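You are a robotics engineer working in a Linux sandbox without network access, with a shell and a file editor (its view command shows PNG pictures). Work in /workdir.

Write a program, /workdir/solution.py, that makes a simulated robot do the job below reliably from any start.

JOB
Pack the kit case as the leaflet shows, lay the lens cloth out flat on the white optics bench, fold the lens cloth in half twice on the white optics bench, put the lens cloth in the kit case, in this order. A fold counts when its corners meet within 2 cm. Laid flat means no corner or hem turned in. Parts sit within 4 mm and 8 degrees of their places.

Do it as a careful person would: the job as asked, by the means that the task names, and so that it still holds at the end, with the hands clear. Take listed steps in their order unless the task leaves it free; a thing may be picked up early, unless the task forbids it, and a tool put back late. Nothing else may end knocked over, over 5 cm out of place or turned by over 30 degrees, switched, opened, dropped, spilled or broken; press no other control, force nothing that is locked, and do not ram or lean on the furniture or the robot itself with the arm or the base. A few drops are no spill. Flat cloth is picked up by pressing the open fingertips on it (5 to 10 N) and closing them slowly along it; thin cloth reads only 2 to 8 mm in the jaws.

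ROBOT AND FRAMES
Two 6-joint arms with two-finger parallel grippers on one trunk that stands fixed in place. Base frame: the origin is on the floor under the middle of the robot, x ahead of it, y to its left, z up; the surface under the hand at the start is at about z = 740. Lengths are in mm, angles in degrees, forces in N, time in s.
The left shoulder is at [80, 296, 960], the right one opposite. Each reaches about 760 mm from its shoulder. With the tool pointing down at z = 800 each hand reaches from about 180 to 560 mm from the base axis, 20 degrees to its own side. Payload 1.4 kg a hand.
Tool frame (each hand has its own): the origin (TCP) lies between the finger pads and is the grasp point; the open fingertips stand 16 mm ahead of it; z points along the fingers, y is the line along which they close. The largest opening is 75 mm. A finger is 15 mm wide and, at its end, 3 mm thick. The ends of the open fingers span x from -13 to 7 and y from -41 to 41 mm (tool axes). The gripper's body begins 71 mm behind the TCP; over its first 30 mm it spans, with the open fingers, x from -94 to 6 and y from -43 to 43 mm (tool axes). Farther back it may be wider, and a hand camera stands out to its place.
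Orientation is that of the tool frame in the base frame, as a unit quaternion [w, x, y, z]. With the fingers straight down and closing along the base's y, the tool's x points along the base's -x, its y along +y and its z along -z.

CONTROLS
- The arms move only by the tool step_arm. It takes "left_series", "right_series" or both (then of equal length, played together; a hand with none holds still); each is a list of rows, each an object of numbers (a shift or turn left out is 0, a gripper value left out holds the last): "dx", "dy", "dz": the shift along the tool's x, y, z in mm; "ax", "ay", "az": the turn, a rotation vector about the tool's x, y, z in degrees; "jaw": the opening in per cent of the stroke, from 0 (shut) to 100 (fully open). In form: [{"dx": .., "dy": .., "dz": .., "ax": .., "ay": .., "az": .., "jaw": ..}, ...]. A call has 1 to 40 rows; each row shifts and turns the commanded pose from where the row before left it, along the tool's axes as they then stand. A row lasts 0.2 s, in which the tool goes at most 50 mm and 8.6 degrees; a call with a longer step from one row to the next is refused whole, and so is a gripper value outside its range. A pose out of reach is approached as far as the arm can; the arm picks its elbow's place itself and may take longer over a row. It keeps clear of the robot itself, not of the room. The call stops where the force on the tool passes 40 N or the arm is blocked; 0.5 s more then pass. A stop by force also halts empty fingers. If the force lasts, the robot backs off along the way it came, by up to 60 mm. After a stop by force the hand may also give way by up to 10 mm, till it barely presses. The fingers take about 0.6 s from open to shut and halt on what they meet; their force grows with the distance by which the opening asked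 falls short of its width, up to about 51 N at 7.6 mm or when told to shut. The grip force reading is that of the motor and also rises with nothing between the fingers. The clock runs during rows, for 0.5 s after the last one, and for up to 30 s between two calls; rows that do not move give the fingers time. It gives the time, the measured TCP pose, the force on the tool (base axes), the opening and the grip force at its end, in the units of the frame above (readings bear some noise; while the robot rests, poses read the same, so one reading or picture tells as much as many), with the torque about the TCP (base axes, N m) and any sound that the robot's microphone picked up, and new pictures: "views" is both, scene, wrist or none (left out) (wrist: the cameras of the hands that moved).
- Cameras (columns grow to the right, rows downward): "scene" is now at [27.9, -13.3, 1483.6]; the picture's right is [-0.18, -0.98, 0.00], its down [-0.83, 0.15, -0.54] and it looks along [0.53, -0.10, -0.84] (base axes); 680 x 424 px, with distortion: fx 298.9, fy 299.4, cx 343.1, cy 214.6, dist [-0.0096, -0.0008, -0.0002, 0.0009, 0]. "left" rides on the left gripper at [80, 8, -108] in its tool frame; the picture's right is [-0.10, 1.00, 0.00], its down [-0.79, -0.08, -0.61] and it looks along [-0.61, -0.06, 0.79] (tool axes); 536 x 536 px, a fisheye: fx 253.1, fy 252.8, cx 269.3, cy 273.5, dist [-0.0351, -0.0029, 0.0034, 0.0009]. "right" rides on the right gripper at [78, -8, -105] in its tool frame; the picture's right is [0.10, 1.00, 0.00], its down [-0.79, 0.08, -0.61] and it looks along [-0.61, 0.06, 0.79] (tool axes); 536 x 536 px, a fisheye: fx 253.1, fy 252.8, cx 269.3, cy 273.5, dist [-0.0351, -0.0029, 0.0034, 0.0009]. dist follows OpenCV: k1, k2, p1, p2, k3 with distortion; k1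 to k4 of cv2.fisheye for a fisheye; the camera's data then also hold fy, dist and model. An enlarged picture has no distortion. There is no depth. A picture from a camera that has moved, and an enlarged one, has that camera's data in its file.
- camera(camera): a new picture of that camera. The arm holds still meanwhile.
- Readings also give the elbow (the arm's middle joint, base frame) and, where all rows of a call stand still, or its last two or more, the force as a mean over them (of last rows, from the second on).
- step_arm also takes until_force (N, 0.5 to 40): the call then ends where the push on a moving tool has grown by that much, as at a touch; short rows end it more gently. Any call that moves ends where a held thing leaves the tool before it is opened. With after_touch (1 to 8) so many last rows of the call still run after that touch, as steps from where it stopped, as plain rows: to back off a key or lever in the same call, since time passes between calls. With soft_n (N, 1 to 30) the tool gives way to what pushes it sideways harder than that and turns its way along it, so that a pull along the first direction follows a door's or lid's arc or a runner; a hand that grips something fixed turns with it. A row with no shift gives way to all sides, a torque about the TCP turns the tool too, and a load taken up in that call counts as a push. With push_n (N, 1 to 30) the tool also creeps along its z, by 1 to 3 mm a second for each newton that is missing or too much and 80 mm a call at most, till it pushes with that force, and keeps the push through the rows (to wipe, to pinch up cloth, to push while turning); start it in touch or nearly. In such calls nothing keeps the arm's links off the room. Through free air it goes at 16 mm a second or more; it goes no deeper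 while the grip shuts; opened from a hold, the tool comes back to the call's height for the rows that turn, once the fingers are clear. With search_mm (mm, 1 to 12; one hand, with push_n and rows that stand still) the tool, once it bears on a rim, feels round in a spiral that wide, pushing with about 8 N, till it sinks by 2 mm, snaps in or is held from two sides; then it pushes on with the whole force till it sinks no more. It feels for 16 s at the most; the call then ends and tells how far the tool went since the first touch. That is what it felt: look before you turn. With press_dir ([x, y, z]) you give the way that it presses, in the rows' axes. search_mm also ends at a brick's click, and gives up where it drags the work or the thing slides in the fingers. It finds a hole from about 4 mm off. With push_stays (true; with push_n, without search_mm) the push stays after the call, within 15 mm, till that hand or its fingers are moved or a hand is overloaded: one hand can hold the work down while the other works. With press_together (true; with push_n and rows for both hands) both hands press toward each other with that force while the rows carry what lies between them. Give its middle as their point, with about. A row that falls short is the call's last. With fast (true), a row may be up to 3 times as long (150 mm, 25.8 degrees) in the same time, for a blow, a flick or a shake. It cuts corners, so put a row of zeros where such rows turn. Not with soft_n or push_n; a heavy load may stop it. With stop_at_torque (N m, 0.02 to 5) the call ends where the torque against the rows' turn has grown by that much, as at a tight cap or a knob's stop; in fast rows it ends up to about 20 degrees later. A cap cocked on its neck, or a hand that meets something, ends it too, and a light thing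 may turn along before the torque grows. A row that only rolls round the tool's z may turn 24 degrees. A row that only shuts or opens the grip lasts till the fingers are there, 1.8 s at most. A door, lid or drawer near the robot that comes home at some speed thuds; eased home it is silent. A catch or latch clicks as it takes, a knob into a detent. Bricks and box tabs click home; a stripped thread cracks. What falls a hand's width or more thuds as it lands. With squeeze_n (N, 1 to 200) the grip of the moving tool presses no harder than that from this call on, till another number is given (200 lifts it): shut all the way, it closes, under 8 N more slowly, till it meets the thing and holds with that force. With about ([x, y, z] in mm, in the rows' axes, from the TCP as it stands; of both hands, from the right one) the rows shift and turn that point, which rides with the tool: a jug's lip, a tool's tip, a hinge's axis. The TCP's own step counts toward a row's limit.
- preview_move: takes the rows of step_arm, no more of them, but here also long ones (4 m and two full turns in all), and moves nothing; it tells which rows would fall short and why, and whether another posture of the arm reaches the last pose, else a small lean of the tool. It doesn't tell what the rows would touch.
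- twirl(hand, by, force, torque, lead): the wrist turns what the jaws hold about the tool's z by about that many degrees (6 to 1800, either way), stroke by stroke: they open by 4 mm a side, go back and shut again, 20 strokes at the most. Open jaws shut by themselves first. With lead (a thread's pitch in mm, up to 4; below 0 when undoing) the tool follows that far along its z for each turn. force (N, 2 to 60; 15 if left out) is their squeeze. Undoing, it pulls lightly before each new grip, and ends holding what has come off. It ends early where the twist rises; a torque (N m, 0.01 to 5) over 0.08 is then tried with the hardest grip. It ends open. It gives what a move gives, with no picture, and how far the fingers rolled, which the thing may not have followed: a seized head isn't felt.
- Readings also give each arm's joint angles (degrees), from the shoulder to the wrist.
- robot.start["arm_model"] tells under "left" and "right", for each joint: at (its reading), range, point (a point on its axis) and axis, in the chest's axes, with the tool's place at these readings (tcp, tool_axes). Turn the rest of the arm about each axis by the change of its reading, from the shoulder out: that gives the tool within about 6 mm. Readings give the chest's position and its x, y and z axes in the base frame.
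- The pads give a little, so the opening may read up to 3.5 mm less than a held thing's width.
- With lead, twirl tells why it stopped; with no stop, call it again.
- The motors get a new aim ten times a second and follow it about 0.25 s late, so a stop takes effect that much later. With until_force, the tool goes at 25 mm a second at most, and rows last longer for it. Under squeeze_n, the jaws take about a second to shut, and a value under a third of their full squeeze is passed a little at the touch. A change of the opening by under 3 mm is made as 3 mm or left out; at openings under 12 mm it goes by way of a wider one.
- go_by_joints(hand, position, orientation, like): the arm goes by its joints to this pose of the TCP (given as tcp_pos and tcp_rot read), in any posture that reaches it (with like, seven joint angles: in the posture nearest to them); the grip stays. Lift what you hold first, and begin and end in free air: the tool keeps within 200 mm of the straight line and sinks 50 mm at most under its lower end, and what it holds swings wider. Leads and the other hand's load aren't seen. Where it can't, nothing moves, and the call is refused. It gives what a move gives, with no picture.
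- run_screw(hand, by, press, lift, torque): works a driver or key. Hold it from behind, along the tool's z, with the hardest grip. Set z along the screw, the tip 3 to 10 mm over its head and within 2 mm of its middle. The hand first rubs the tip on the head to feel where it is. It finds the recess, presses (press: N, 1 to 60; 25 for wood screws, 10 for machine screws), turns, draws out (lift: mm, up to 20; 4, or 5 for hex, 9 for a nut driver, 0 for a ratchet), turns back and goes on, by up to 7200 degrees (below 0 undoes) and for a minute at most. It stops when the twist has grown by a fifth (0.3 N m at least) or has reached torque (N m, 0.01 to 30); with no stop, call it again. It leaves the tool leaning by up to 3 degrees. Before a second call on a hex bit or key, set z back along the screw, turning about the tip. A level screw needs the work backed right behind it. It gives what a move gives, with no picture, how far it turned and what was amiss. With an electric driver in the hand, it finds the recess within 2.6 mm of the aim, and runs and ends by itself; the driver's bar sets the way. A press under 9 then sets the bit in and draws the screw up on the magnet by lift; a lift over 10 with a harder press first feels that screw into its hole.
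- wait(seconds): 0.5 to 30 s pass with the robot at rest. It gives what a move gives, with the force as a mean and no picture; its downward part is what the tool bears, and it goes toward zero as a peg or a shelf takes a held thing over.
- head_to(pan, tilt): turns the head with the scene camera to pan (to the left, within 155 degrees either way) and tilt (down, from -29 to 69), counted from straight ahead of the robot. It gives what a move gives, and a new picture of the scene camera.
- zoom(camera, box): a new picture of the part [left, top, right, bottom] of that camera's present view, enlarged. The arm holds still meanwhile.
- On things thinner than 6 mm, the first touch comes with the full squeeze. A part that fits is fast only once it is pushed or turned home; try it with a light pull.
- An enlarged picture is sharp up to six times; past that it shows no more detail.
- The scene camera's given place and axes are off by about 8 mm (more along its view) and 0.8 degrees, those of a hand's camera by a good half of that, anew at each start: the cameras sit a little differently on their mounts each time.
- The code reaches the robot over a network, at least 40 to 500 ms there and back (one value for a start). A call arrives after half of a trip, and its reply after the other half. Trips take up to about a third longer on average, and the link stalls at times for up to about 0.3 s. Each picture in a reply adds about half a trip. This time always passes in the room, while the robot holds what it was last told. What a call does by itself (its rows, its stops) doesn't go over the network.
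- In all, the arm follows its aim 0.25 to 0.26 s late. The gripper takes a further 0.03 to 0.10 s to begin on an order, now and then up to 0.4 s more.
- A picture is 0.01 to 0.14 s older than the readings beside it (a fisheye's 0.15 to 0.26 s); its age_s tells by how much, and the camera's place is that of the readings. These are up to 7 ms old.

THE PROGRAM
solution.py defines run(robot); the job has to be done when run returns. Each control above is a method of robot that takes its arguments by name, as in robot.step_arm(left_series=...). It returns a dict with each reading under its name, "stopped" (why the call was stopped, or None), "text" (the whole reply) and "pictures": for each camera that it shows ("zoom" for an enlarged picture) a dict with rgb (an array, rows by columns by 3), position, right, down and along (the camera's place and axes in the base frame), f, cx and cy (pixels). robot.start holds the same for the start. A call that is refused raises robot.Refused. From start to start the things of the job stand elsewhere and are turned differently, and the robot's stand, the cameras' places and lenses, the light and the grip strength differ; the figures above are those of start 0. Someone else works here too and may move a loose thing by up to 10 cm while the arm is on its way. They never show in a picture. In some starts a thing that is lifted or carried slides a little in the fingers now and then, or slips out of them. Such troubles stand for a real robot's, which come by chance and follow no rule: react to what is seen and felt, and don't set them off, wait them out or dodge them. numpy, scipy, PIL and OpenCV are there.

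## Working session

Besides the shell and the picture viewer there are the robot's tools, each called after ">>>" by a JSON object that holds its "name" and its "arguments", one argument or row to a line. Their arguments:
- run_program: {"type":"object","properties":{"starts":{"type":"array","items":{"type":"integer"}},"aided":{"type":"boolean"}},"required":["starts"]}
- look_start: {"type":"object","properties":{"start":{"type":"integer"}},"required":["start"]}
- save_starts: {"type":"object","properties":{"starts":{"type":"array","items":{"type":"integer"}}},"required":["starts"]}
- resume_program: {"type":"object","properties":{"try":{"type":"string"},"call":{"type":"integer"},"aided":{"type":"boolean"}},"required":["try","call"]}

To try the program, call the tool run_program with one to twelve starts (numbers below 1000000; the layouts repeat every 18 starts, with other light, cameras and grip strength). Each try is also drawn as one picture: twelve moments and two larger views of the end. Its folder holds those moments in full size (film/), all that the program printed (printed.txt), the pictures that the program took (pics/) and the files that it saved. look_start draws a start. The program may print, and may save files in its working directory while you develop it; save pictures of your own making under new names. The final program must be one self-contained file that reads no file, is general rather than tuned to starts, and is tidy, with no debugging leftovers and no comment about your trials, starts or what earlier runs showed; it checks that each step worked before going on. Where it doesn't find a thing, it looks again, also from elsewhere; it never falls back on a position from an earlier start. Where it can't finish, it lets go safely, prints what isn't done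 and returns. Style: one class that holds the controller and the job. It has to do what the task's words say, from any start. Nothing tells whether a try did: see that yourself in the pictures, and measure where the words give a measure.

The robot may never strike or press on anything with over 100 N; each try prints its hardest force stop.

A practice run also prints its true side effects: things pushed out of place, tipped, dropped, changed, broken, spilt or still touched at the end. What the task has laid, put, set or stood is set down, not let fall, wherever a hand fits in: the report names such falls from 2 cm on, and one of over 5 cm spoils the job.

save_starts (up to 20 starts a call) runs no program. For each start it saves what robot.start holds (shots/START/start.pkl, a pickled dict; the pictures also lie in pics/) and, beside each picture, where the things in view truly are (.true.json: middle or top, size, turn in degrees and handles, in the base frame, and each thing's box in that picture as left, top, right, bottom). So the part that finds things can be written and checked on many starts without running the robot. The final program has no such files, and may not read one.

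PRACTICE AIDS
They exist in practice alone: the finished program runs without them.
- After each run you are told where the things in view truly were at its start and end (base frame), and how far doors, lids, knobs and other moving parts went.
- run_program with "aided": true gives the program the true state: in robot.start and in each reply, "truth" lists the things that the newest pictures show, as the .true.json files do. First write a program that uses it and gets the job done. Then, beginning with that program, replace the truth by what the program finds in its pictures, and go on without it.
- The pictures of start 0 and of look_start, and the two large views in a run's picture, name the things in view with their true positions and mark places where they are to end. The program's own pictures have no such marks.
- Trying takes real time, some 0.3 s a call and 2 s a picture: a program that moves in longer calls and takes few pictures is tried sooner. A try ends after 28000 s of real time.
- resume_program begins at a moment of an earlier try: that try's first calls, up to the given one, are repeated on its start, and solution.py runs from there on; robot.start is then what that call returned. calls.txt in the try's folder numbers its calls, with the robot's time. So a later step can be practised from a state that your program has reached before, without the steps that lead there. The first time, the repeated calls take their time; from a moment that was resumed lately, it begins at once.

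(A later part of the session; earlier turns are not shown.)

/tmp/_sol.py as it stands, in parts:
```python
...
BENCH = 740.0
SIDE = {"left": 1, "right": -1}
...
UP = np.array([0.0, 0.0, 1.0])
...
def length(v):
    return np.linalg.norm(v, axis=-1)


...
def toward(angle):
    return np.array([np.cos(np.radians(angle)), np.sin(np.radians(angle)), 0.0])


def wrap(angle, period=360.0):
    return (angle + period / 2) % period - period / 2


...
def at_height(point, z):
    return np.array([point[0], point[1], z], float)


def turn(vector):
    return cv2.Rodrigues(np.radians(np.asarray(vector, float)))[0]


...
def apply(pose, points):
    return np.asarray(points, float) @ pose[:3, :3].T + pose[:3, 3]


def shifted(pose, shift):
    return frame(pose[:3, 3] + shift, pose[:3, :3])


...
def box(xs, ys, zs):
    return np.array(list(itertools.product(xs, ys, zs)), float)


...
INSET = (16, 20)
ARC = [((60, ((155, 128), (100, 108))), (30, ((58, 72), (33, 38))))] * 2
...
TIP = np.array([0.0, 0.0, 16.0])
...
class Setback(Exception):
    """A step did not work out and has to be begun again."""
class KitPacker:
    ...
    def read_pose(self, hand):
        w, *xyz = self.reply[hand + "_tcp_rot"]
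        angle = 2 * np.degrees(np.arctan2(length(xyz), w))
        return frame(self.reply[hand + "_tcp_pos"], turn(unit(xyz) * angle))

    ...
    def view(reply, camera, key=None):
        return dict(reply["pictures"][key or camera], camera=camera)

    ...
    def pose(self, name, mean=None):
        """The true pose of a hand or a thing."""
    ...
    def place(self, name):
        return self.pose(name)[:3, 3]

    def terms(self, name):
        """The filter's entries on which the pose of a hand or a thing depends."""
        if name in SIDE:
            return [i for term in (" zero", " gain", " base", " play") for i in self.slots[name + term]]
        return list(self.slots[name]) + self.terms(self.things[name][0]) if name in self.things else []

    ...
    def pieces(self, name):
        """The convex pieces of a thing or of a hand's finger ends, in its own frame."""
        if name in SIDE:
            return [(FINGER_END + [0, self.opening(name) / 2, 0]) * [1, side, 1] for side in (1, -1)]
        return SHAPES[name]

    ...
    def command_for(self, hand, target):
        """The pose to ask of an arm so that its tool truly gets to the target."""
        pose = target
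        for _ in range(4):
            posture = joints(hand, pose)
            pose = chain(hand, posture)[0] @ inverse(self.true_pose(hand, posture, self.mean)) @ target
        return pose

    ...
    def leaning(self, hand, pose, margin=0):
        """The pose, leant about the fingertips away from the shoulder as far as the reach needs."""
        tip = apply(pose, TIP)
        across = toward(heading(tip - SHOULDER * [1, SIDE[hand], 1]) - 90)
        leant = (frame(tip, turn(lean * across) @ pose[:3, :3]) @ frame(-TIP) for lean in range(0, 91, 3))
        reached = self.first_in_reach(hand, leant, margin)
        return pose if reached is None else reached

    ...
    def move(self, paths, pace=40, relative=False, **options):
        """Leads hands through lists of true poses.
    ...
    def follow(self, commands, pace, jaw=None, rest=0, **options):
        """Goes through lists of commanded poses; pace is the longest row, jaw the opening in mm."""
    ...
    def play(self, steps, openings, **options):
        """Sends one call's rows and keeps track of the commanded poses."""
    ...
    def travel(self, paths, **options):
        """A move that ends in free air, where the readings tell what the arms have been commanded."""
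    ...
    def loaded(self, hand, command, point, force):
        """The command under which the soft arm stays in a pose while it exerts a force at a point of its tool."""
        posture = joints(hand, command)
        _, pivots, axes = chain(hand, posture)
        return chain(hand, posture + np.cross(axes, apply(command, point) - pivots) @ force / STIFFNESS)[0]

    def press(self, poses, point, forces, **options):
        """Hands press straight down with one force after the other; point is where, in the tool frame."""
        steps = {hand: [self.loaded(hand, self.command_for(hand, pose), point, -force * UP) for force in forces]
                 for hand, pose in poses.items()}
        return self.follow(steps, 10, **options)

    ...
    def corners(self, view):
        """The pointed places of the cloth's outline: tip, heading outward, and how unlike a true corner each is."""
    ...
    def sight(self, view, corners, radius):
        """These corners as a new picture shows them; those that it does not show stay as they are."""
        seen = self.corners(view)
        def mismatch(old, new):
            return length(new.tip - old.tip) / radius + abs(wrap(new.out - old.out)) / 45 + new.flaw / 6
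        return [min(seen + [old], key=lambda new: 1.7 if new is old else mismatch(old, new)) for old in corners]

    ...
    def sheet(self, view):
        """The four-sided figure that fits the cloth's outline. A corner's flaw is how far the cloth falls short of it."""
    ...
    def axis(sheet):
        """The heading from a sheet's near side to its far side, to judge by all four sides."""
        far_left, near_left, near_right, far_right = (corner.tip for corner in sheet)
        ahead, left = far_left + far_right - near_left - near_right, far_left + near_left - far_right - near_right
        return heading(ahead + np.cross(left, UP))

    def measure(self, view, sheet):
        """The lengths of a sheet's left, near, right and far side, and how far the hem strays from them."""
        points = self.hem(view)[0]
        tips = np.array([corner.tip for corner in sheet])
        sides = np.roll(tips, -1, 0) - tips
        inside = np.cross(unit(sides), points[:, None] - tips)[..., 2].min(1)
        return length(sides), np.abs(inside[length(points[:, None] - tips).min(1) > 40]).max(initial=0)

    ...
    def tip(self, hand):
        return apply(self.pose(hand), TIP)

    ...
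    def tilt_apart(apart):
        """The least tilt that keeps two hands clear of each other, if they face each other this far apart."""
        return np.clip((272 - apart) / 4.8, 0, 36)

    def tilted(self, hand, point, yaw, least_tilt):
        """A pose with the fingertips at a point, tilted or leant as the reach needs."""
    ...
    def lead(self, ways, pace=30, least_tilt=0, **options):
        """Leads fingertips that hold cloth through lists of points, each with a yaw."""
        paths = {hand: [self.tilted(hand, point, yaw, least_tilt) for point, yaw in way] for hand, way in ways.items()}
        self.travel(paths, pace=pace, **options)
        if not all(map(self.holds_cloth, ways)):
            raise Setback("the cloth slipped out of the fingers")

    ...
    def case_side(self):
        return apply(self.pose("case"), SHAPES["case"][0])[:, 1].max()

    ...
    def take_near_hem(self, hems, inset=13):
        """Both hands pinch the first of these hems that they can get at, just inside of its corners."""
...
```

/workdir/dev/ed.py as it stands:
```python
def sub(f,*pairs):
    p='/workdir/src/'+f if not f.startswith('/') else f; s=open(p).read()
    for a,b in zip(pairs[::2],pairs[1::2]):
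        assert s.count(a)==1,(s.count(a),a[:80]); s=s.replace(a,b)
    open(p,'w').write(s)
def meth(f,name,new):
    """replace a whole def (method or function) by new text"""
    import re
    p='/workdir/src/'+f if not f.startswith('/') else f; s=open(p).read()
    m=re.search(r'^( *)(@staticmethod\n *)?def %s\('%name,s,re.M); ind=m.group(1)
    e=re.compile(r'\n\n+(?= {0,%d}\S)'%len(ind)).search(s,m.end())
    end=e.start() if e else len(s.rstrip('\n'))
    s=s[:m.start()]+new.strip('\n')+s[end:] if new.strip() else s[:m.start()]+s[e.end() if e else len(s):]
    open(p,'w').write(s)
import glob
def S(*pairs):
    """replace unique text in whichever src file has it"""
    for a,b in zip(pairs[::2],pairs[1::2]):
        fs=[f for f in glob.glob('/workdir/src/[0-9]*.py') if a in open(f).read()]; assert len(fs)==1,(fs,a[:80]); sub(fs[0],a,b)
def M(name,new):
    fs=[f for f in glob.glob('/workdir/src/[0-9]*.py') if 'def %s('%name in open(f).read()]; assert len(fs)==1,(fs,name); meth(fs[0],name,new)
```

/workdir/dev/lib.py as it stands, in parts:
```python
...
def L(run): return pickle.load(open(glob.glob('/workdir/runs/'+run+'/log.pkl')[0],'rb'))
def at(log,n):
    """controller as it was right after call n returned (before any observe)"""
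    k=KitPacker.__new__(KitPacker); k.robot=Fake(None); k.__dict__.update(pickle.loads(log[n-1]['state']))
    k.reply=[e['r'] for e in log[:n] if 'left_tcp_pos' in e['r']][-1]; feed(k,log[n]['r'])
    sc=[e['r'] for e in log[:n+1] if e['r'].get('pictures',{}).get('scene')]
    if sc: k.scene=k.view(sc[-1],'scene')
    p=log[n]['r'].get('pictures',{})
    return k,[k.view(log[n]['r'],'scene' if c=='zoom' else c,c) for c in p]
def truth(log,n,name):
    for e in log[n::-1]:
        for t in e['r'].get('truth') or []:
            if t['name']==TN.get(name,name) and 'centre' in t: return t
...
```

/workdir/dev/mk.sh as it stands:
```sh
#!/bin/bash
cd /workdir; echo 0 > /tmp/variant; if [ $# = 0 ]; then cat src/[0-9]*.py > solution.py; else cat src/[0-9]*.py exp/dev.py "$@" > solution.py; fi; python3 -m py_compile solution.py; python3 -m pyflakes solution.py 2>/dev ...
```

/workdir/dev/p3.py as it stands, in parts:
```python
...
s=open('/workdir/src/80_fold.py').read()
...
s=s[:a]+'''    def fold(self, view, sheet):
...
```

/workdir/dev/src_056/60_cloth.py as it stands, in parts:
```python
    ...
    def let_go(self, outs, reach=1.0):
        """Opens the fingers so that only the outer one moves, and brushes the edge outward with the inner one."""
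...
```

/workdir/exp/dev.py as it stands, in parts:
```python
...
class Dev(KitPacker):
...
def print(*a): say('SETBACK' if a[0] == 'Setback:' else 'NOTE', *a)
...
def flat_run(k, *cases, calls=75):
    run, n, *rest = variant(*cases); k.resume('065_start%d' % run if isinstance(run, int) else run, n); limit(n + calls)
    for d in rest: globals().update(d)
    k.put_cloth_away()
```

```bash
cd /workdir; sed -n 1,215p src/10_core.py
```

```text
Corner = namedtuple("Corner", "tip out flaw")
Sheet = namedtuple("Sheet", "far_left near_left near_right far_right")
# The inner finger comes down on the cloth at the spot, the outer one a span from it toward the heading out.
Pinch = namedtuple("Pinch", "spot out yaw span least_tilt")


class Setback(Exception):
    """A step did not work out and has to be begun again."""


class KitPacker:
    def __init__(self, robot):
        self.robot = robot
        self.reply = robot.start
        self.random = np.random.default_rng(0)
        self.mean, self.cov, self.slots = np.zeros(0), np.zeros((0, 0)), {}
        self.things, self.clicked = {}, set()
        self.leaflet = self.front_edge = self.at_work = None
        self.folds, self.lays, self.crease = -1, 0, 180
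        self.aim = {hand: self.read_pose(hand) for hand in SIDE}
        self.aim_known = {hand: True for hand in SIDE}
        self.posture = {hand: joints(hand, self.aim[hand]) for hand in SIDE}
        self.scene = self.view(robot.start, "scene")
        self.reset("scene mount", [6, 6, 10, 0.6, 0.6, 0.6])
        for hand in SIDE:
            self.reset(hand + " mount", [3, 3, 5, 0.4, 0.4, 0.4])
            self.reset(hand + " zero", [1.5, 1.5, 2.5, 2.5, 2.5, 1.5])
            self.reset(hand + " gain", [0.6, 1, 1, 1, 0.6, 0.3])
            self.reset(hand + " base", [10, 6, 5, 0.4, 0.8, 0.2])
            self.reset(hand + " play", self.PLAY)

    # ------------------------------------------------------------------ calls and pictures

    def call(self, control, **arguments):
        reply = getattr(self.robot, control)(**arguments)
        if "left_tcp_pos" in reply:
            self.reply = reply
            for hand in SIDE:
                posture = joints(hand, self.read_pose(hand))
                self.forget_play(hand, length(posture - self.posture[hand]))
                self.posture[hand] = posture
        return reply

    def read_pose(self, hand):
        w, *xyz = self.reply[hand + "_tcp_rot"]
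        angle = 2 * np.degrees(np.arctan2(length(xyz), w))
        return frame(self.reply[hand + "_tcp_pos"], turn(unit(xyz) * angle))

    def opening(self, hand):
        return self.reply[hand + "_opening"]

    @staticmethod
    def view(reply, camera, key=None):
        return dict(reply["pictures"][key or camera], camera=camera)

    def picture(self, camera):
        return self.view(self.call("camera", camera=camera), camera)

    def face(self, point):
        way = np.asarray(point) - [0, 0, self.scene["position"][2]]
        tilt = np.clip(np.degrees(np.arctan2(-way[2], length(way[:2]) - 30)), 0, 66)
        self.scene = self.view(self.call("head_to", pan=float(heading(way)), tilt=float(tilt)), "scene")

    def close_up(self, points):
        """An enlarged picture of the scene camera that just holds these points."""
        if not in_picture(self.scene, self.project(self.scene, points), 12).all():
            self.face(np.mean(points, 0))
        pixels = self.project(self.scene, points)
        size = np.array(self.scene["rgb"].shape[1::-1])
        half = size / 2 * np.clip((np.ptp(pixels, axis=0) / size).max(), 1 / 7, 1)
        middle = np.clip((pixels.min(0) + pixels.max(0)) / 2, half, size - half)
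        edges = [int(round(v)) for v in np.r_[middle - half, middle + half]]
        return self.view(self.call("zoom", camera="scene", box=edges), "scene", "zoom")

    # ------------------------------------------------------------------ the filter

    PLAY = np.array([1.0, 1.0, 1.0, 0.25, 0.25, 0.25])

    def reset(self, name, spread):
        """Starts the six error terms of this name anew."""
        if name not in self.slots:
            self.slots[name] = np.arange(6) + len(self.mean)
            self.mean, self.cov = np.pad(self.mean, (0, 6)), np.pad(self.cov, (0, 6))
        slot = self.slots[name]
        self.mean[slot] = self.cov[slot] = self.cov[:, slot] = 0
        self.doubt(name, spread)

    def doubt(self, name, spread):
        slot = self.slots[name]
        self.cov[slot, slot] += np.square(spread)

    def belief(self):
        return self.mean.copy(), self.cov.copy(), dict(self.things), dict(self.slots)

    def restore(self, belief):
        self.mean, self.cov, self.things, self.slots = (item.copy() for item in belief)

    def forget_play(self, hand, travel):
        """What the arm's model leaves unexplained holds only near the posture where it was seen."""
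        slot, kept = self.slots[hand + " play"], np.exp(-travel / 0.7)
        self.mean[slot] *= kept
        self.cov[slot] *= kept
        self.cov[:, slot] *= kept
        self.doubt(hand + " play", self.PLAY * np.sqrt(1 - kept ** 2))

    def put(self, name, pose, spread, parent=None):
        """Notes that a thing is about at this pose, and rides with a hand or another thing if given."""
        self.things[name] = (parent, inverse(self.pose(parent)) @ pose)
        self.reset(name, spread)

    def true_pose(self, hand, posture, mean):
        zero, gain, base, play = (mean[self.slots[hand + term]] for term in (" zero", " gain", " base", " play"))
        pose = chain(hand, posture + np.radians(zero + gain * (posture - MID_POSTURE)))[0]
        foot = SHOULDER * [1, SIDE[hand], 1]
        return shifted(nudge(base) @ shifted(pose, -foot), foot) @ nudge(play)

    def pose(self, name, mean=None):
        """The true pose of a hand or a thing."""
        mean = self.mean if mean is None else mean
        if name is None:
            return np.eye(4)
        if name in SIDE:
            return self.true_pose(name, self.posture[name], mean)
        parent, pose = self.things[name]
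        return self.pose(parent, mean) @ pose @ nudge(mean[self.slots[name]])

    def place(self, name):
        return self.pose(name)[:3, 3]

    def terms(self, name):
        """The filter's entries on which the pose of a hand or a thing depends."""
        if name in SIDE:
            return [i for term in (" zero", " gain", " base", " play") for i in self.slots[name + term]]
        return list(self.slots[name]) + self.terms(self.things[name][0]) if name in self.things else []

    def eye(self, view, mean=None):
        """The true pose of the camera that took a picture; a hand must not have moved since."""
        mean = self.mean if mean is None else mean
        camera = view["camera"]
        if "mount" not in view:
            axes = turn(turn_vector(np.array([view["right"], view["down"], view["along"]], float).T))
            view["mount"] = frame(view["position"], axes)
            if camera in SIDE:
                view["mount"] = inverse(self.read_pose(camera)) @ view["mount"]
        carrier = self.pose(camera if camera in SIDE else None, mean)
        return carrier @ view["mount"] @ nudge(mean[self.slots[camera + " mount"]])

    def project(self, view, points):
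        return to_pixels(view, apply(inverse(self.eye(view)), points))

    def on_level(self, view, pixels, z=BENCH):
        """Where the rays through these pixels meet a level plane."""
        eye = self.eye(view)
        rays = to_rays(view, pixels) @ eye[:3, :3].T
        return eye[:3, 3] + rays * ((z - eye[2, 3]) / np.minimum(rays[..., 2:], -1e-3))

    def absorb(self, terms, step, information):
        """Takes over a fit that moved these terms by step and gained this information on them."""
        prior = self.cov[np.ix_(terms, terms)]
        link = self.cov[:, terms]
        self.mean = self.mean + link @ np.linalg.solve(prior + 1e-9 * np.eye(len(terms)), step)
        self.cov = self.cov - link @ np.linalg.solve(np.eye(len(terms)) + information @ prior, information) @ link.T
        self.cov = (self.cov + self.cov.T) / 2

    # ------------------------------------------------------------------ outlines

    def pieces(self, name):
        """The convex pieces of a thing or of a hand's finger ends, in its own frame."""
        if name in SIDE:
            return [(FINGER_END + [0, self.opening(name) / 2, 0]) * [1, side, 1] for side in (1, -1)]
        return SHAPES[name]

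    def hand_bulk(self, hand, opening):
        """Generous convex pieces round a gripper and, last, its camera, in the tool frame."""
        roots = [(FINGER_ROOT + [0, opening / 2, 0]) * [1, side, 1] for side in (1, -1)]
        return roots + GRIPPER + [box((-10, 108), 8 * SIDE[hand] + np.array([-15, 15]), (-140, -98))]

    def robot_bulk(self, camera):
        """Convex pieces of the robot that may hide things from a camera, in the base frame."""
        bulk = []
        for hand in SIDE:
            pieces = self.hand_bulk(hand, self.opening(hand))
            bulk += [apply(self.pose(hand), piece) for piece in (pieces[:-1] if hand == camera else pieces)]
            if hand != camera:
                points, cube = chain(hand, self.posture[hand])[1], box(*[(-48, 48)] * 3)
                bulk += [np.r_[cube + a, cube + b, cube + a + 50 * UP] for a, b in zip(points[1:4], points[2:5])]
        return bulk

    def hidden(self, view, points):
        """Which points the robot or the leaflet hides in a picture."""
        from_base = inverse(self.eye(view))
        rays = unit(apply(from_base, points))
        sheet = apply(self.leaflet, [up * LEAFLET_SLOPE + [0, y, 0] for up in (30, 300) for y in (-210, 210)])
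        rims = [apply(from_base, piece) for piece in self.robot_bulk(view["camera"]) + [sheet]]
        return np.any([beyond_outline(rim[silhouette(rim)], rays) < 0 for rim in rims], 0)

    @staticmethod
    def case_marks(eye, focal):
        """Edges on the case's rim; the foot of the case is lost in its shadow."""
        marks = []
        for middle, angle, half in CASE_RIM:
            along, by_foam = toward(angle - 90), middle == CASE_RIM[-1][0]
            for point in at_height(middle, 34) + np.arange(-half, half, 6.0)[:, None] * along:
                wall = focal * 34 * (eye - point) @ toward(angle) / length(eye - point) ** 2
                if wall < 0:
                    marks.append((point, -along if by_foam else along, "dark"))
                elif wall > 5:
                    marks.append((point - 1.4 * toward(angle), along, "ridge"))
        return marks

    @staticmethod
    def lens_marks(eye, shaded):
        """The edge of the lens's glass and its bright ring, which also show against the dark case."""
        marks = []
        for angle in range(0, 360, 10):
```

```bash
cd /workdir; sed -n 216,376p src/10_core.py | grep -A1 "    def "; grep -A1 "    def " src/30_find.py src/40_pack.py | cut -c16-170 | grep -v '^$'; sed -n 41,80p dev/lib.py | cut -c1-200
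```

```text
    def outline_marks(rim):
        sides = np.roll(rim, -1, 0) - rim
--
    def outline(self, view, names, mean):
        """Points on the free edges of these things: owner, place and tangent in its frame, kind of edge."""
--
    def shades(view):
        """For each kind of edge an image that rises outward across it, or peaks on it if it is a ridge."""
--
    def find_edges(self, view, pixels, normals, kind, reach):
        """How far along each normal the nearest strong edge of its kind lies, and whether there is one."""
--
    def match(self, view, names, terms, start, reaches):
        """Pulls the outlines onto the picture's edges, searching less widely each round."""
        def relatives(mean):
            from_base = inverse(self.eye(view, mean))
--
        def moved(step):
            mean = self.mean.copy()
--
    def likely_starts(self, view, terms, fit, count):
        """Draws from the filter's doubt the steps that lay the outlines best on the blurred picture."""
--
    def observe(self, view, names=None, starts=0):
        """Fits the outlines of things to a picture and updates the filter.
    def find_pattern(self, pattern, corner, down):
        """The pose on the bench in which a brightness pattern fits the scene best, and its correlation.
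    def find_front_edge(self):
        """Walks from the case toward the robot till the bench's white ends."""
    def spot(self, name):
        """Places on the bench where the scene picture shows something like this part, the likeliest first."""
    def find_part(self, name):
        """Looks for a part that stands on the bench, and checks its outline in an enlarged picture."""
    def find_case(self):
        case, _ = self.find_pattern(CASE_PRINT, np.array([178, 135, 30]), np.array([-1, 0, 0]))
    def look_for(self, *names):
        """Finds the leaflet, the case and these parts, turning the head elsewhere if need be."""
    def survey(self):
        """Finds all things and learns the errors of both arms."""
    def calibrate(self, hand):
        """Shows a hand's camera the things from several poses, from which the filter learns the arm's errors."""
    def seat(self, name):
        base, place = SEATS[name]
    def holding(self, name, goal):
        """The pose of the hand that holds a part when the part is at the goal."""
    def ease(self, hand, pose, body, ignore):
        """How comfortably a hand gets down to this pose; below 0 it cannot."""
    def best_turn(self, hand, name, in_hand, goal):
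        """The goal, turned as the part's symmetry allows so that it suits the hand best, and how well it does."""
    def choose_grasp(self, hand, name, goal):
        """The tool pose in which to grasp a standing part so that it can be set down at the goal, or None."""
    def route(self, hand, target, body, ignore, floor):
        """Poses on the straight way to the target, each as low as the things below it and the floor allow."""
    def pick(self, hand, name, grasp):
        """Grasps a standing part, watching it with the hand's camera on the way down."""
    def check_hold(self, hand, name):
        if self.opening(hand) < WIDTH[name] - 4.5:
    def carry(self, hand, name, goal):
        """Carries a part, low over the bench, to a goal pose."""
    def inspect_hold(self, hand, name):
        """Sees from two sides how a part sits in the fingers, and that the case is where it was."""
    def touch_down(self, hand, name, goal):
        """Lowers a held part to a pose. Friction bends the way alike each time, so a miss is aimed off."""
    def release(self, hand, name, pose, parent=None):
        self.grip([hand], WIDTH[name] + 4, WIDTH[name] + 14)
    def insert(self, hand, name):
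        """Brings a held part over its seat, lowers it in and lets go."""
    def listen(self, cap, reply):
        if any(sound in str(reply.get("heard")) for sound in ("snap", "click")):
    def press_home(self, name, forces, aside=(0, 0, 0)):
        """Presses on a part's top with shut fingertips, harder and harder, till it clicks."""
    def misfit(self, name):
        """How far a part is seen to be from its seat, in mm."""
    def free_spot(self, name):
        """A place on the bench for a part, in easy reach of both hands."""
    def set_down(self, hand, name, spot):
        """Stands a held part on the bench."""
    def fetch(self, name):
        """Takes a part into the right hand; the left hand first brings it within reach if need be."""
    def pack(self, name):
        """Gets one part into its seat and sees that it is there."""
            else: cv2.circle(im,px(a),18,(0,0,255),-1,cv2.LINE_AA,4)
    return im
def L(run): return pickle.load(open(glob.glob('/workdir/runs/'+run+'/log.pkl')[0],'rb'))
def at(log,n):
    """controller as it was right after call n returned (before any observe)"""
    k=KitPacker.__new__(KitPacker); k.robot=Fake(None); k.__dict__.update(pickle.loads(log[n-1]['state']))
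    k.reply=[e['r'] for e in log[:n] if 'left_tcp_pos' in e['r']][-1]; feed(k,log[n]['r'])
    sc=[e['r'] for e in log[:n+1] if e['r'].get('pictures',{}).get('scene')]
    if sc: k.scene=k.view(sc[-1],'scene')
    p=log[n]['r'].get('pictures',{})
    return k,[k.view(log[n]['r'],'scene' if c=='zoom' else c,c) for c in p]
def truth(log,n,name):
    for e in log[n::-1]:
        for t in e['r'].get('truth') or []:
            if t['name']==TN.get(name,name) and 'centre' in t: return t
def crop(k,v,im,name,z,half=110):
    u=(k.project(v,apply(k.pose(name),UP*HEIGHT[name]/2))*z).astype(int); return cv2.getRectSubPix(im,(2*half,2*half),(float(u[0]),float(u[1])))
```

```bash
cd /workdir; cat > dev/a70.py <<'E'
exec(open('/workdir/dev/lib.py').read())
for r in ['0','2','5','6','12','13','16','17','21','25','29']:
    l=L('065_start'+r); out={h:[] for h in SIDE}
    for i,e in enumerate(l):
        if e.get('args',{}).get('squeeze_n')==200 and i>95:
            k,_=at(l,i-1); k2,_=at(l,i)
            for h in SIDE:
                if h+'_series' in e['args'] and len(e['args'][h+'_series'])>8:
                    z=[apply(k.pose(h),p)[:,2].min()-740 for p in k.pieces(h)]
                    out[h].append('%.0f'%np.mean(z))
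    print(r,' | '.join(' '.join(v) for v in out.values()))
E
python3 dev/a70.py
```

```text
0 0 2 0 2 -1 -0 2 1 1 | 0 1 1 1 0 1 1 2 0
2 -1 1 1 -1 -0 1 1 1 -1 | 1 1 1 1 2 1 1
5 -1 1 0 1 1 1 0 -1 0 | 2 2 2 2 2 2 2 3
6 -2 -3 -0 -0 | 1 1 2 0
12 -2 1 2 -1 | 3 2 2
13 -1 -1 -0 -1 -0 -2 | 1 1 2 1 0 1 0 1 1 -0 -0
16 -4 -4 -1 1 -3 -3 -2 -5 -4 -4 | 3 2 2 1 2 3 3 3 4
17 -1 -1 -1 -1 -1 -0 | 1 2 1 2 1 1 1
21 1 1 1 0 0 1 1 0 2 | 1 2 1 1 1 1 1 2 3 1
25 3 2 1 0 1 2 1 1 0 0 | 0 1 -0 -0 0 -0 1 1
29 1 1 -1 1 1 -0 -1 -1 -1 -1 1 | -1 2 1 -0 1 1 1 -0
```

```bash
cd /workdir; ls runs/065_start0 | head -5 | tr '\n' ' '; ls runs/065_start0/*.py dev/*.py | tr '\n' ' ' | cut -c1-300; echo; sed -n '/def fold_once/,/def fold_again/p' runs/065_start0/*.py dev/src_056/80_fold.py | head -40; grep -E "^(1[3-4][0-9]) " runs/069_start2/out.txt | cut -c1-120 | head -24;  grep -E "^(13[89]|14[0-4]) " runs/065_start2/out.txt | cut -c1-120
```

```text
c01.png c02.png c03.png c04.png c05.png dev/a1.py dev/a2.py dev/a3.py dev/a4.py dev/a5.py dev/a6.py dev/a7.py dev/a70.py dev/a8.py dev/c1.py dev/ed.py dev/f1.py dev/kin0.py dev/lib.py dev/mont.py dev/p1.py dev/p2.py dev/p3.py dev/pick.py dev/rows.py dev/sum.py dev/summ.py dev/t1.py dev/t2.py dev/t3.py dev/t4.py dev/t5.py dev/tips.py dev/v

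    def fold_once(self, view, sheet):
        """Both hands bring the near hem, held taut, over onto the far one."""
        if not self.take_near_hem([sheet[1:3]]):
            raise Setback("the hands cannot get at the near hem")
        y, back = self.work_place()[1], max(265, self.front_edge - 25)
        half = length(self.tip("left") - self.tip("right")) / 2 + 13
        self.lead({hand: [(np.array([x, y + side * half, BENCH + z]), -90 * side) for x, z in ((back + 15, 25), (back, 110))]
                   for hand, side in SIDE.items()}, pace=15, rest=1, views="wrist")
        far = {hand: Corner(np.array([back + 220, y + side * half, BENCH]), 45 * side, 0) for hand, side in SIDE.items()}
        for radius, pace, way in ((80, 20, ((160, 135), (100, 105))), (40, 12, ((60, 55), (32, 20), (17, 9)))):
            far = {hand: self.sight(self.view(self.reply, hand), [far[hand]], radius)[0] for hand in SIDE}
            middle, ahead = (far["left"].tip + far["right"].tip) / 2, heading(far["left"].tip - far["right"].tip) - 90
            self.lead({hand: [(at_height(middle - short * toward(ahead) + side * half * toward(ahead + 90), BENCH + z),
                               ahead - 90 * side) for short, z in way] for hand, side in SIDE.items()},
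                      pace=pace, rest=1, views="wrist")
        self.let_go({hand: ahead for hand in SIDE})

    def take_right_side(self, hand, sheet, depth):
        """Pinches the middle of a folded cloth's right side."""
        def plan(hand, corners):
            near, far = (corner.tip for corner in corners)
            out = heading(far - near) - 90
            return self.choose_pinch(hand, (near + far) / 2 - depth * toward(out), out, (0, 12, -12), (90,), depth + 20)
        self.pinch_by_sight({hand: [sheet.near_right, sheet.far_right]}, plan)

    def fold_again(self, view, sheet):
    def fold_once(self, view, sheet):
        """Both hands bring the near hem, held taut, over onto the far one."""
        self.take_near_corners(sheet)
        y, back = self.work_place()[1], max(265, self.front_edge - 25)
        half = length(self.tip("left") - self.tip("right")) / 2 + 13
        self.lead({hand: [(np.array([x, y + side * half, BENCH + z]), -90 * side) for x, z in ((back + 15, 25), (back, 110))]
                   for hand, side in SIDE.items()}, pace=15, rest=1, views="wrist")
        far = {hand: Corner(np.array([back + 220, y + side * half, BENCH]), 45 * side, 0) for hand, side in SIDE.items()}
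        for radius, pace, way in ((80, 20, ((160, 135), (100, 105))), (40, 12, ((60, 55), (32, 20), (17, 9)))):
            far = {hand: self.sight(self.view(self.reply, hand), [far[hand]], radius)[0] for hand in SIDE}
            middle, ahead = (far["left"].tip + far["right"].tip) / 2, heading(far["left"].tip - far["right"].tip) - 90
            self.lead({hand: [(at_height(middle - short * toward(ahead) + side * half * toward(ahead + 90), BENCH + z),
                               ahead - 90 * side) for short, z in way] for hand, side in SIDE.items()},
                      pace=pace, rest=1, views="wrist")
134 head_to {'pan': 10.08059798754232, 'tilt': 60.02070422717801}
135 zoom {'camera': 'scene', 'box': [235, 167, 435, 292]}
136 t342/8 l [275.8 224.7 814. ] yaw -87 tilt 4 F [-1  1  1] op 31.9    
136 t342/8 r [284.9 -33.9 814.2] yaw -268 tilt 5 F [0 0 0] op 31.9    
137 t345/9 l [274.3 216.1 812.1] yaw -87 tilt 4 F [-1  1 -1] op 34.8    
137 t345/9 r [288.4 -27.9 811.5] yaw -268 tilt 5 F [ 0 -1  0] op 31.9    
138 t346/10 l [276.7 215.2 782.6] yaw -87 tilt 4 F [0 1 1] op 34.8    
138 t346/10 r [289.1 -25.6 782.4] yaw -268 tilt 5 F [1 1 1] op 31.9    
139 t347/11 l [277.4 214.5 758. ] yaw -88 tilt 4 F [1 0 3] op 34.8    
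139 t347/11 r [287.4 -28.8 757.9] yaw -268 tilt 4 F [0 1 3] op 31.9    
140 t349/13 l [277.2 214.3 757.6] yaw -88 tilt 4 F [ 1 -2 10] op 34.8    
140 t349/13 r [286.7 -27.6 757.5] yaw -268 tilt 4 F [ 0 -1  8] op 34.8    
141 t353/20 l [286.8 217.6 758.6] yaw -87 tilt 4 F [-1  1  1] op 1.7 squee=200   
141 t353/20 r [299.2 -26.1 759.2] yaw -268 tilt 4 F [-2  0  1] op 1.7 squee=200   
142 t356/27 l [263.3 218.4 863.5] yaw -88 tilt 6 F [0 0 0] op 1.7    
142 t356/27 r [279.8 -24.6 861.9] yaw -268 tilt 6 F [0 1 0] op 1.7    
143 t359/34 l [385.8 221.7 863.4] yaw -88 tilt 6 F [-2  0  0] op 1.7    
143 t359/34 r [401.3 -20.4 864.6] yaw -268 tilt 6 F [-2 -1 -1] op 1.7    
144 t362/42 l [454.1 225.8 794.9] yaw -88 tilt 5 F [-1  0  0] op 1.7    
144 t362/42 r [471.  -16.7 795.7] yaw -268 tilt 6 F [-5 -2  1] op 1.7    
145 t365/47 l [454.1 225.4 794.4] yaw -88 tilt 6 F [-1  0  0] op 35.7    
145 t365/47 r [471.6 -17.2 796.2] yaw -268 tilt 6 F [0 1 0] op 35.7    
146 t367/50 l [450.1 226.7 859.7] yaw -88 tilt 5 F [-3  0  1] op 35.7    
146 t367/50 r [471.  -15.5 860.2] yaw -268 tilt 8 F [-2 -2 -1] op 35.7    
138 t346/447 l [277.  217.6 757.4] yaw -88 tilt 3 F [ 1 -1  8] op 34.8    
138 t346/447 r [286.3 -32.6 757.3] yaw -268 tilt 3 F [ 0 -2  6] op 34.8    
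139 t350/455 l [283.9 221.9 759.4] yaw -87 tilt 2 F [-1 -1  5] op 2.0 squee=200   
139 t350/455 r [298.6 -29.2 758.6] yaw -268 tilt 3 F [0 0 2] op 2.0 squee=200   
140 t353/463 l [266.3 233.9 863.6] yaw -90 tilt 7 F [ 0 -3 -1] op 1.7    
140 t353/463 r [270.2 -25.2 863.2] yaw -270 tilt 9 F [0 2 0] op 2.0    
141 t356/470 l [392.4 228.8 859.2] yaw -92 tilt 7 F [-1 -2  0] op 1.7    
141 t356/470 r [388.3 -31.2 861.9] yaw 89 tilt 8 F [-1  2  0] op 2.0    
142 t360/479 l [470.8 225.3 768.7] yaw -90 tilt 7 F [-2 -1  2] op 1.7    
142 t360/479 r [474.1 -35.  766.9] yaw -270 tilt 8 F [-1  0  0] op 2.0    
143 t363/486 l [501.4 231.9 804.2] yaw -90 tilt 7 F [1 0 0] op 35.7    
143 t363/486 r [505.2 -44.8 804.2] yaw 90 tilt 8 F [2 1 0] op 36.5    
144 t368/488 l [246.4 516.5 981.9] yaw 30 tilt 6 F [0 1 0] op 35.7    
144 t368/488 r [ 249.1 -515.2  978. ] yaw -30 tilt 6 F [-2  2 -1] op 36.5    
```

```bash
cd /workdir; sed -n '/def let_go/,/^    # ---/p' runs/065_start0/*.py | head -20; cat exp/e35.py | cut -c1-260; grep -E "^(17[6-9]|18[0-4]) |CLOTH 18|SETB" runs/068_start25/out.txt | cut -c1-130 | head -24
```

```text
    def let_go(self, outs, reach=1.0):
        """Opens the fingers so that only the outer one moves, and brushes the edge outward with the inner one."""
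        steps = {}
        for hand, out in outs.items():
            lag = self.aim[hand][:3, 3] - self.read_pose(hand)[:3, 3]
            poses = [shifted(self.pose(hand), lag + reach * shift * toward(out) + lift * UP)
                     for shift, lift in ((2, 0), (8, 0), (14, 0), (20, 0), (27, 0), (34, 2), (38, 12), (38, 28), (34, 45))]
            steps[hand] = [self.command_for(hand, self.leaning(hand, pose)) for pose in poses]
        self.play(steps, reach * np.array([0, 12, 24, 36]))

    def lift(self, hands, by):
        self.travel({hand: [shifted(self.pose(hand), by * UP)] for hand in hands}, pace=18)

    def open_and_rise(self, hands):
        self.grip(hands, 8, 16, 24, 36)
        self.lift(hands, 70)

    # ------------------------------------------------------------------ spreading the cloth
def slide(k,middle,ahead,goal,by,spots,force=5,span=70):
    """spots: hand -> (offset in the cloth's frame, yaw)"""
    n=int(max(abs(by)/5,length(goal-middle)/12))+2; ways={}
    for h,(off,yaw) in spots.items():
        way=[]
        for t in np.linspace(0,1,n):
            p=middle+t*(goal-middle)+turn(UP*(ahead+t*by))@off
            for tilt in range(6,43,3):
                ax=tool_axes(ahead+t*by+yaw,tilt); pose=frame(at_height(p,BENCH+3)-ax@TIP+6*abs(ax[2,0])*UP,ax)
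                if k.leeway(h,pose)>5: break
            way.append(pose)
        ways[h]=way
    k.travel({h:[shifted(w[0],100*UP),shifted(w[0],25*UP)] for h,w in ways.items()},jaw=span)
    k.move({h:w[:1] for h,w in ways.items()},pace=10,relative=True)
    k.press({h:w[0] for h,w in ways.items()},TIP,[force])
    for a,b in ((0,n//2),(n//2,n)):
        k.follow({h:[k.loaded(h,k.command_for(h,p),TIP,-force*UP) for p in w[a:b]] for h,w in ways.items()},12,rest=1); k.cl('slid',[430,70,740],200)
    k.press({h:w[-1] for h,w in ways.items()},TIP,[0]); k.lift(ways,70)
def main(k):
    run,n,m=variant(('065_start25',173,1),('065_start25',173,2)); k.resume(run,n)
    v=k.look_at_cloth(); sh=k.sheet(v); mid=np.mean([c.tip for c in sh],0); ahead=heading(sh.near_left.tip-sh.near_right.tip)-90
    if m==1: slide(k,mid,ahead,np.array([450,60,742.]),-90,{'left':(np.array([-10,0,0.]),10)})
    else: slide(k,mid,ahead,np.array([450,60,742.]),-90,{'left':(np.array([-45,90,0.]),20),'right':(np.array([40,-90,0.]),90)},span=50)
    k.look_at_cloth()
176 zoom {'camera': 'scene', 'box': [259, 169, 414, 265]}
177 t386/63 l [385.6 179.4 787.2] yaw -29 tilt 14 F [-1  1  1] op 29.6    
177 t386/63 r [504.4   0.8 789. ] yaw -237 tilt 37 F [0 0 0] op 29.6    
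178 t388/65 l [385.5 180.4 761.5] yaw -30 tilt 15 F [ 0 -1  0] op 29.6    
178 t388/65 r [502.8  -0.9 761.3] yaw -237 tilt 37 F [ 0 -1  3] op 29.6    
179 t396/95 l [559.8  59.  763.2] yaw -158 tilt 74 F [-1  3 11] op 28.9    
179 t396/95 r [376.1 -33.5 758.7] yaw 22 tilt 15 F [ 1 -1  3] op 29.6    
180 t399/101 l [560.9  58.3 766.5] yaw -158 tilt 75 F [-1  1  0] op 29.6    
180 t399/101 r [378.5 -33.3 759.2] yaw 22 tilt 15 F [-1 -1  2] op 29.6    
181 t400/104 l [560.8  58.5 834.2] yaw -157 tilt 75 F [ 1  0 -2] op 29.6    
181 t400/104 r [379.  -32.7 825.1] yaw 22 tilt 15 F [-1  0 -1] op 29.6    
182 t402/106 l [548.6  77.  869.4] yaw -176 tilt 74 F [0 0 0] op 29.6  REACH  
182 t402/106 r [370.8 -71.6 879.4] yaw 18 tilt 14 F [1 2 1] op 29.6  REACH  
```

```bash
cd /workdir; cat > dev/a71.py <<'E'
exec(open('/workdir/dev/lib.py').read())
for r in ['0','2','5','6','12','13','16','17','21','25','29']:
    l=L('065_start'+r); prev=None
    for i,e in enumerate(l):
        t=[t for t in e['r'].get('truth') or [] if t['name']=='lens cloth']
        if not t or e['name']!='zoom': continue
        c=np.array(t[0]['own_corners']); sp=length(c[:,None]-c).max(); iny=c[:,1].mean()<truth(l,i,'case')['centre'][1]+110
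        if iny and prev is not None and prev[1]<60 and not prev[2]:
            print(r,prev[3],(prev[0]-prev[0].mean(0)*[1,1,0]-740*UP).round().astype(int).tolist()); print(r,i,(c-c.mean(0)*[1,1,0]-744*UP).round().astype(int).tolist())
        prev=(c,sp,iny,i)
E
python3 dev/a71.py
```

```text
2 246 [[2, -2, 3], [6, 0, 1], [-2, -2, 17], [-4, 4, 2]]
2 258 [[-4, 4, 3], [0, 6, 1], [8, -14, 16], [-5, 5, 4]]
6 187 [[-19, -14, 12], [7, 2, 22], [17, 4, 8], [-6, 8, 1]]
6 199 [[-7, -28, 8], [5, 4, 19], [14, 7, 6], [-11, 16, 1]]
17 235 [[-10, 2, 23], [10, -2, 10], [5, 4, 8], [-4, -4, 8]]
17 247 [[0, -6, 16], [0, 2, 9], [-2, 7, 10], [0, -4, 10]]
```

```bash
cd /workdir; cat > dev/a72.py <<'E'
exec(open('/workdir/dev/lib.py').read())
for r,n in ((0,234),(2,133),(5,213),(6,157),(12,161),(16,164),(17,205),(21,170),(25,160),(29,143)):
    l=L('065_start%d'%r); k,vs=at(l,n); sh=k.sheet(vs[0])
    i=next(i for i in range(n,n+60) if l[i].get('args',{}).get('views')=='wrist'); j=max(j for j in range(i) if l[j]['name']=='zoom'); k,vs=at(l,j); sh=k.sheet(vs[0]); sides=k.measure(vs[0],sh)[0]
    k,vs=at(l,i); o=''
    for v in vs:
        c=sh.near_left if v['camera']=='left' else sh.near_right; h=v['camera']
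        d=min((x.tip-c.tip for x in k.corners(v)),key=length)[:2]
        T=k.terms(h); J=np.array([(k.pose(h,k.mean+0.01*(np.arange(len(k.mean))==t))[:3,3]-k.place(h))/0.01 for t in T]).T
        o+=' %s %s sd %s'%(h[0],d.round(),np.sqrt(np.diag(J@k.cov[np.ix_(T,T)]@J.T)).round())
    print(r,o,sides.round())
E
python3 dev/a72.py; sed -n '/def survey/,$p' src/30_find.py
```

```text
0  r [-1.  2.] sd [2. 2. 1.] l [-2.  1.] sd [4. 3. 2.] [292. 292. 290. 291.]
2  r [0. 7.] sd [2. 2. 1.] l [ 2. -9.] sd [4. 3. 2.] [296. 293. 294. 292.]
5  r [4. 1.] sd [2. 2. 1.] l [2. 5.] sd [4. 3. 2.] [293. 293. 297. 295.]
6  r [1. 1.] sd [3. 2. 1.] l [ 2. -2.] sd [5. 3. 3.] [291. 294. 292. 295.]
12  r [ 1. -2.] sd [2. 2. 1.] l [ 2. -0.] sd [4. 3. 2.] [295. 294. 289. 290.]
16  r [-0. -1.] sd [2. 2. 1.] l [-2. -0.] sd [4. 3. 2.] [292. 298. 292. 289.]
17  r [-2. -2.] sd [3. 2. 1.] l [4. 1.] sd [4. 3. 2.] [294. 295. 291. 292.]
21  r [-0.  5.] sd [2. 2. 1.] l [4. 2.] sd [4. 3. 2.] [296. 294. 287. 292.]
25  r [-2.  2.] sd [2. 2. 1.] l [6. 3.] sd [4. 3. 2.] [294. 291. 290. 292.]
29  r [ 4. -3.] sd [2. 2. 1.] l [2. 0.] sd [4. 3. 2.] [294. 293. 296. 296.]
    def survey(self):
        """Finds all things and learns the errors of both arms."""
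        self.look_for(*PARTS)
        for hand in SIDE:
            self.park(set(SIDE) - {hand})
            self.calibrate(hand)
        self.look_for()
        self.front_edge = self.find_front_edge()

    def calibrate(self, hand):
        """Shows a hand's camera the things from several poses, from which the filter learns the arm's errors."""
        side = SIDE[hand]
        middle = np.mean([self.place(name) for name in self.things], 0)
        middle[0] = min(middle[0], self.leaflet[0, 3] - 80, 480)
        bearing = heading(middle - SHOULDER * [1, side, 1])
        known = 0
        for back, height, swing, tilt, roll in ((110, 900, 0, 10, 0), (130, 870, 40, 20, 0), (60, 870, -20, 25, 12),
                                                (150, 850, 10, 0, -12), (50, 920, 45, 15, 10)):
            yaw = bearing + side * swing
            pose = frame(at_height(middle - back * toward(yaw), height), tool_axes(yaw, tilt, roll))
            while slack(hand, pose) < 20 and pose[0, 3] > 250:
                pose = shifted(pose, -10 * toward(bearing))
            view = self.view(self.travel({hand: [pose]}, rest=1, views="wrist"), hand)
            before = self.belief()
            shares = self.observe(view, starts=6 if known < 2 else 2)
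            if known or sum(shares.get(name, 0) > 0.7 for name in self.things) >= min(3, len(self.things)):
                known += 1
            else:
                self.restore(before)
        if known < 2:
            raise Setback("the %s hand's camera did not recognise the things" % hand)
```

```bash
cd /workdir
cat > dev/a73.py <<'E'
exec(open('/workdir/dev/ed.py').read())
S('ARC = [((60, ((155, 128), (100, 108))), (30, ((58, 72), (33, 38))))] * 2','''ARC = [((60, 20, ((160, 135), (100, 105))), (30, 12, ((60, 55), (32, 20), (17, 9)))),
       ((60, 20, ((160, 135), (100, 105))), (30, 12, ((60, 55), (32, 24), (17, 15))))]
PULL = (13, 6)
ROLL = (3.5, 5.5, 8)''')
S('3.5 * np.sign(wrap(yaw - out))','ROLL[max(self.folds, 0)] * np.sign(wrap(yaw - out))','own, 14)','own, 18)')
M('fold','''
    def fold(self, _, sheet):
        """Both hands draw the cloth nearer by its near hem, then bring that, held taut, over onto the far one."""
        if not self.take_near_hem([sheet[1:3]], INSET[self.folds]):
            raise Setback("the hands cannot get at the near hem")
        ahead, near = self.axis(sheet), dict(zip(SIDE, sheet[1:3]))
        insets = {hand: (self.tip(hand) - near[hand].tip) @ toward(ahead + 90) + side * PULL[self.folds] for hand, side in SIDE.items()}
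        least_tilt = self.tilt_apart(length(self.tip("left") - self.tip("right")))
        def both(corners, way, pace):
            hem = np.mean([corner.tip for corner in corners.values()], 0) @ toward(ahead)
            self.lead({hand: [(turn(ahead * UP) @ [hem - short, corners[hand].tip @ toward(ahead + 90) + insets[hand], BENCH + z],
                               ahead - 90 * side) for short, z in way] for hand, side in SIDE.items()},
                      pace, least_tilt, rest=1, views="wrist")
        back = min(corner.tip[0] for corner in near.values()) - max(265, self.front_edge - 25)
        both(near, ((back - 15, 25), (back, 110)), 15)
        far = {hand: corner._replace(tip=corner.tip - max(back + 70, 0) * toward(ahead)) for hand, corner in zip(SIDE, sheet[::3])}
        for radius, pace, way in ARC[self.folds]:
            far = {hand: self.sight(self.view(self.reply, hand), [far[hand]], radius)[0] for hand in SIDE}
            both(far, way, pace)
        self.let_go(SIDE, ahead)
        self.crease = ahead + 180
''')
M('slide','''
    def slide(self, sheet, goal, by):
        """Both hands press on the folded cloth and turn it while they move its middle to the goal."""
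        tips = np.array([corner.tip for corner in sheet])
        middle, axes = tips.mean(0), turn(self.axis(sheet) * UP)
        reach = np.minimum(np.abs((tips - middle) @ axes).mean(0) - 30, 90) * [1, 1, 0]
        arm = max((axes @ (reach * signs) for signs in box((1, -1), (1, -1), (0,))), key=lambda v: v @ toward(90 - by / 2))
        ways = {hand: [self.tilted(hand, at_height(middle + share * (goal - middle) + side * turn(share * by * UP) @ arm, BENCH + 4),
                                   -45 * side, 21) for share in np.linspace(0, 1, 16)] for hand, side in SIDE.items()}
        self.travel({hand: [shifted(way[0], lift * UP) for lift in (100, 25)] for hand, way in ways.items()}, jaw=0)
        self.move({hand: way[:1] for hand, way in ways.items()}, pace=10, relative=True)
        self.follow({hand: [self.loaded(hand, self.command_for(hand, pose), TIP, -5 * UP) for pose in way]
                     for hand, way in ways.items()}, 12, rest=1)
        self.press({hand: self.pose(hand) for hand in SIDE}, TIP, [4, 0])
        self.lift(SIDE, 70)
        self.crease += by
''')
S('''    def lift(self, hands, by):''','''    def let_go(self, hands, out):
        """Opens the fingers so that only the outer one moves, and brushes the edge outward with the inner one."""
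        steps = {}
        for hand in hands:
            lag = self.aim[hand][:3, 3] - self.read_pose(hand)[:3, 3]
            poses = [shifted(self.pose(hand), lag + shift * toward(out) + lift * UP)
                     for shift, lift in ((2, 0), (8, 0), (14, 0), (20, 0), (27, 0), (34, 2), (38, 12), (38, 28), (34, 45))]
            steps[hand] = [self.command_for(hand, self.leaning(hand, pose)) for pose in poses]
        self.play(steps, [0, 12, 24, 36])

    def lift(self, hands, by):''')
S("np.array([x, max(self.case_side() + 150, 0), BENCH])","np.array([x, max(self.case_side() + 170, 30), BENCH])")
E
python3 dev/a73.py; cat > exp/e37.py <<'E'
def main(k):
    def stop(*a): raise SystemExit
    Dev.stow=stop; o=Dev.out_of_place; Dev.out_of_place=lambda s,sh: o(s,sh) if s.folds<2 else None
    try: flat_run(k,(25,160),(2,133),(12,161),calls=55)
    except SystemExit: pass
E
dev/mk.sh exp/e37.py
```

```text
(no output)
```

>>> {"name": "resume_program", "arguments": {
  "try": "065_start25",
  "call": 160,
  "aided": true
}}

```text
start 25: the program ran to its end; ended at 429 s after 36 calls; force stops 0; side effects: lens cloth is still touched; picture: runs/070_start25/film.png
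truly, at the start (base frame, mm): vision camera middle [530.0, -49.0, 765.0], turned -51.0 degrees; camera lens middle [507.0, 56.0, 765.0], turned 70.0 degrees; dust cap middle [471.0, -36.0, 748.0], turned 99.0 degrees; lens cap middle [395.0, -24.0, 748.0], turned -153.0 degrees; lens cloth middle [546.0, 426.0, 757.0], its own corners [[537.0, 491.0, 741.0], [550.0, 400.0, 741.0], [563.0, 292.0, 741.0], [617.0, 371.0, 742.0]], 21% lying open; white optics bench top [605.0, 70.0, 740.0], turned -90.0 degrees; kit case top [460.0, -255.0, 744.0], turned -90.0 degrees; kit case middle [498.0, -255.0, 757.0], turned -90.0 degrees
truly, at the end (base frame, mm): vision camera middle [606.0, -203.0, 769.0], turned -90.0 degrees; camera lens middle [607.0, -309.0, 769.0], turned 28.0 degrees; dust cap middle [606.0, -203.0, 798.0], turned 84.0 degrees; lens cap middle [607.0, -309.0, 796.0], turned 165.0 degrees; lens cloth middle [467.0, 33.0, 744.0], its own corners [[328.0, -38.0, 746.0], [344.0, -58.0, 745.0], [616.0, -18.0, 757.0], [616.0, -12.0, 743.0]], 48% lying open; white optics bench top [605.0, 70.0, 740.0], turned -90.0 degrees; kit case middle [498.0, -255.0, 757.0], turned -90.0 degrees
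```

>>> {"name": "resume_program", "arguments": {
  "try": "065_start2",
  "call": 133,
  "aided": true
}}

```text
start 2: the program ran to its end; ended at 433 s after 36 calls; force stops 0; side effects: none; picture: runs/071_start2/film.png
truly, at the start (base frame, mm): vision camera middle [576.0, -184.0, 765.0], turned -124.0 degrees; camera lens middle [466.0, -75.0, 765.0], turned 121.0 degrees; dust cap middle [387.0, -229.0, 748.0], turned 40.0 degrees; lens cap middle [566.0, -73.0, 748.0], turned -89.0 degrees; lens cloth middle [431.0, 240.0, 763.0], its own corners [[408.0, 292.0, 741.0], [462.0, 242.0, 741.0], [488.0, 109.0, 741.0], [409.0, 245.0, 786.0]], 20% lying open; white optics bench top [555.0, -80.0, 740.0], turned -90.0 degrees; kit case top [410.0, -405.0, 744.0], turned -90.0 degrees; kit case middle [448.0, -405.0, 757.0], turned -90.0 degrees
truly, at the end (base frame, mm): vision camera middle [556.0, -351.0, 769.0], turned -180.0 degrees; camera lens middle [556.0, -458.0, 769.0], turned 76.0 degrees; dust cap middle [556.0, -351.0, 798.0], turned 26.0 degrees; lens cap middle [556.0, -458.0, 796.0], turned -134.0 degrees; lens cloth middle [444.0, 40.0, 744.0], its own corners [[517.0, -5.0, 755.0], [528.0, -12.0, 741.0], [532.0, -10.0, 742.0], [528.0, -12.0, 745.0]], 27% lying open; white optics bench top [555.0, -80.0, 740.0], turned -90.0 degrees; kit case top [410.0, -405.0, 744.0], turned -90.0 degrees; kit case middle [448.0, -405.0, 757.0], turned -90.0 degrees
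```

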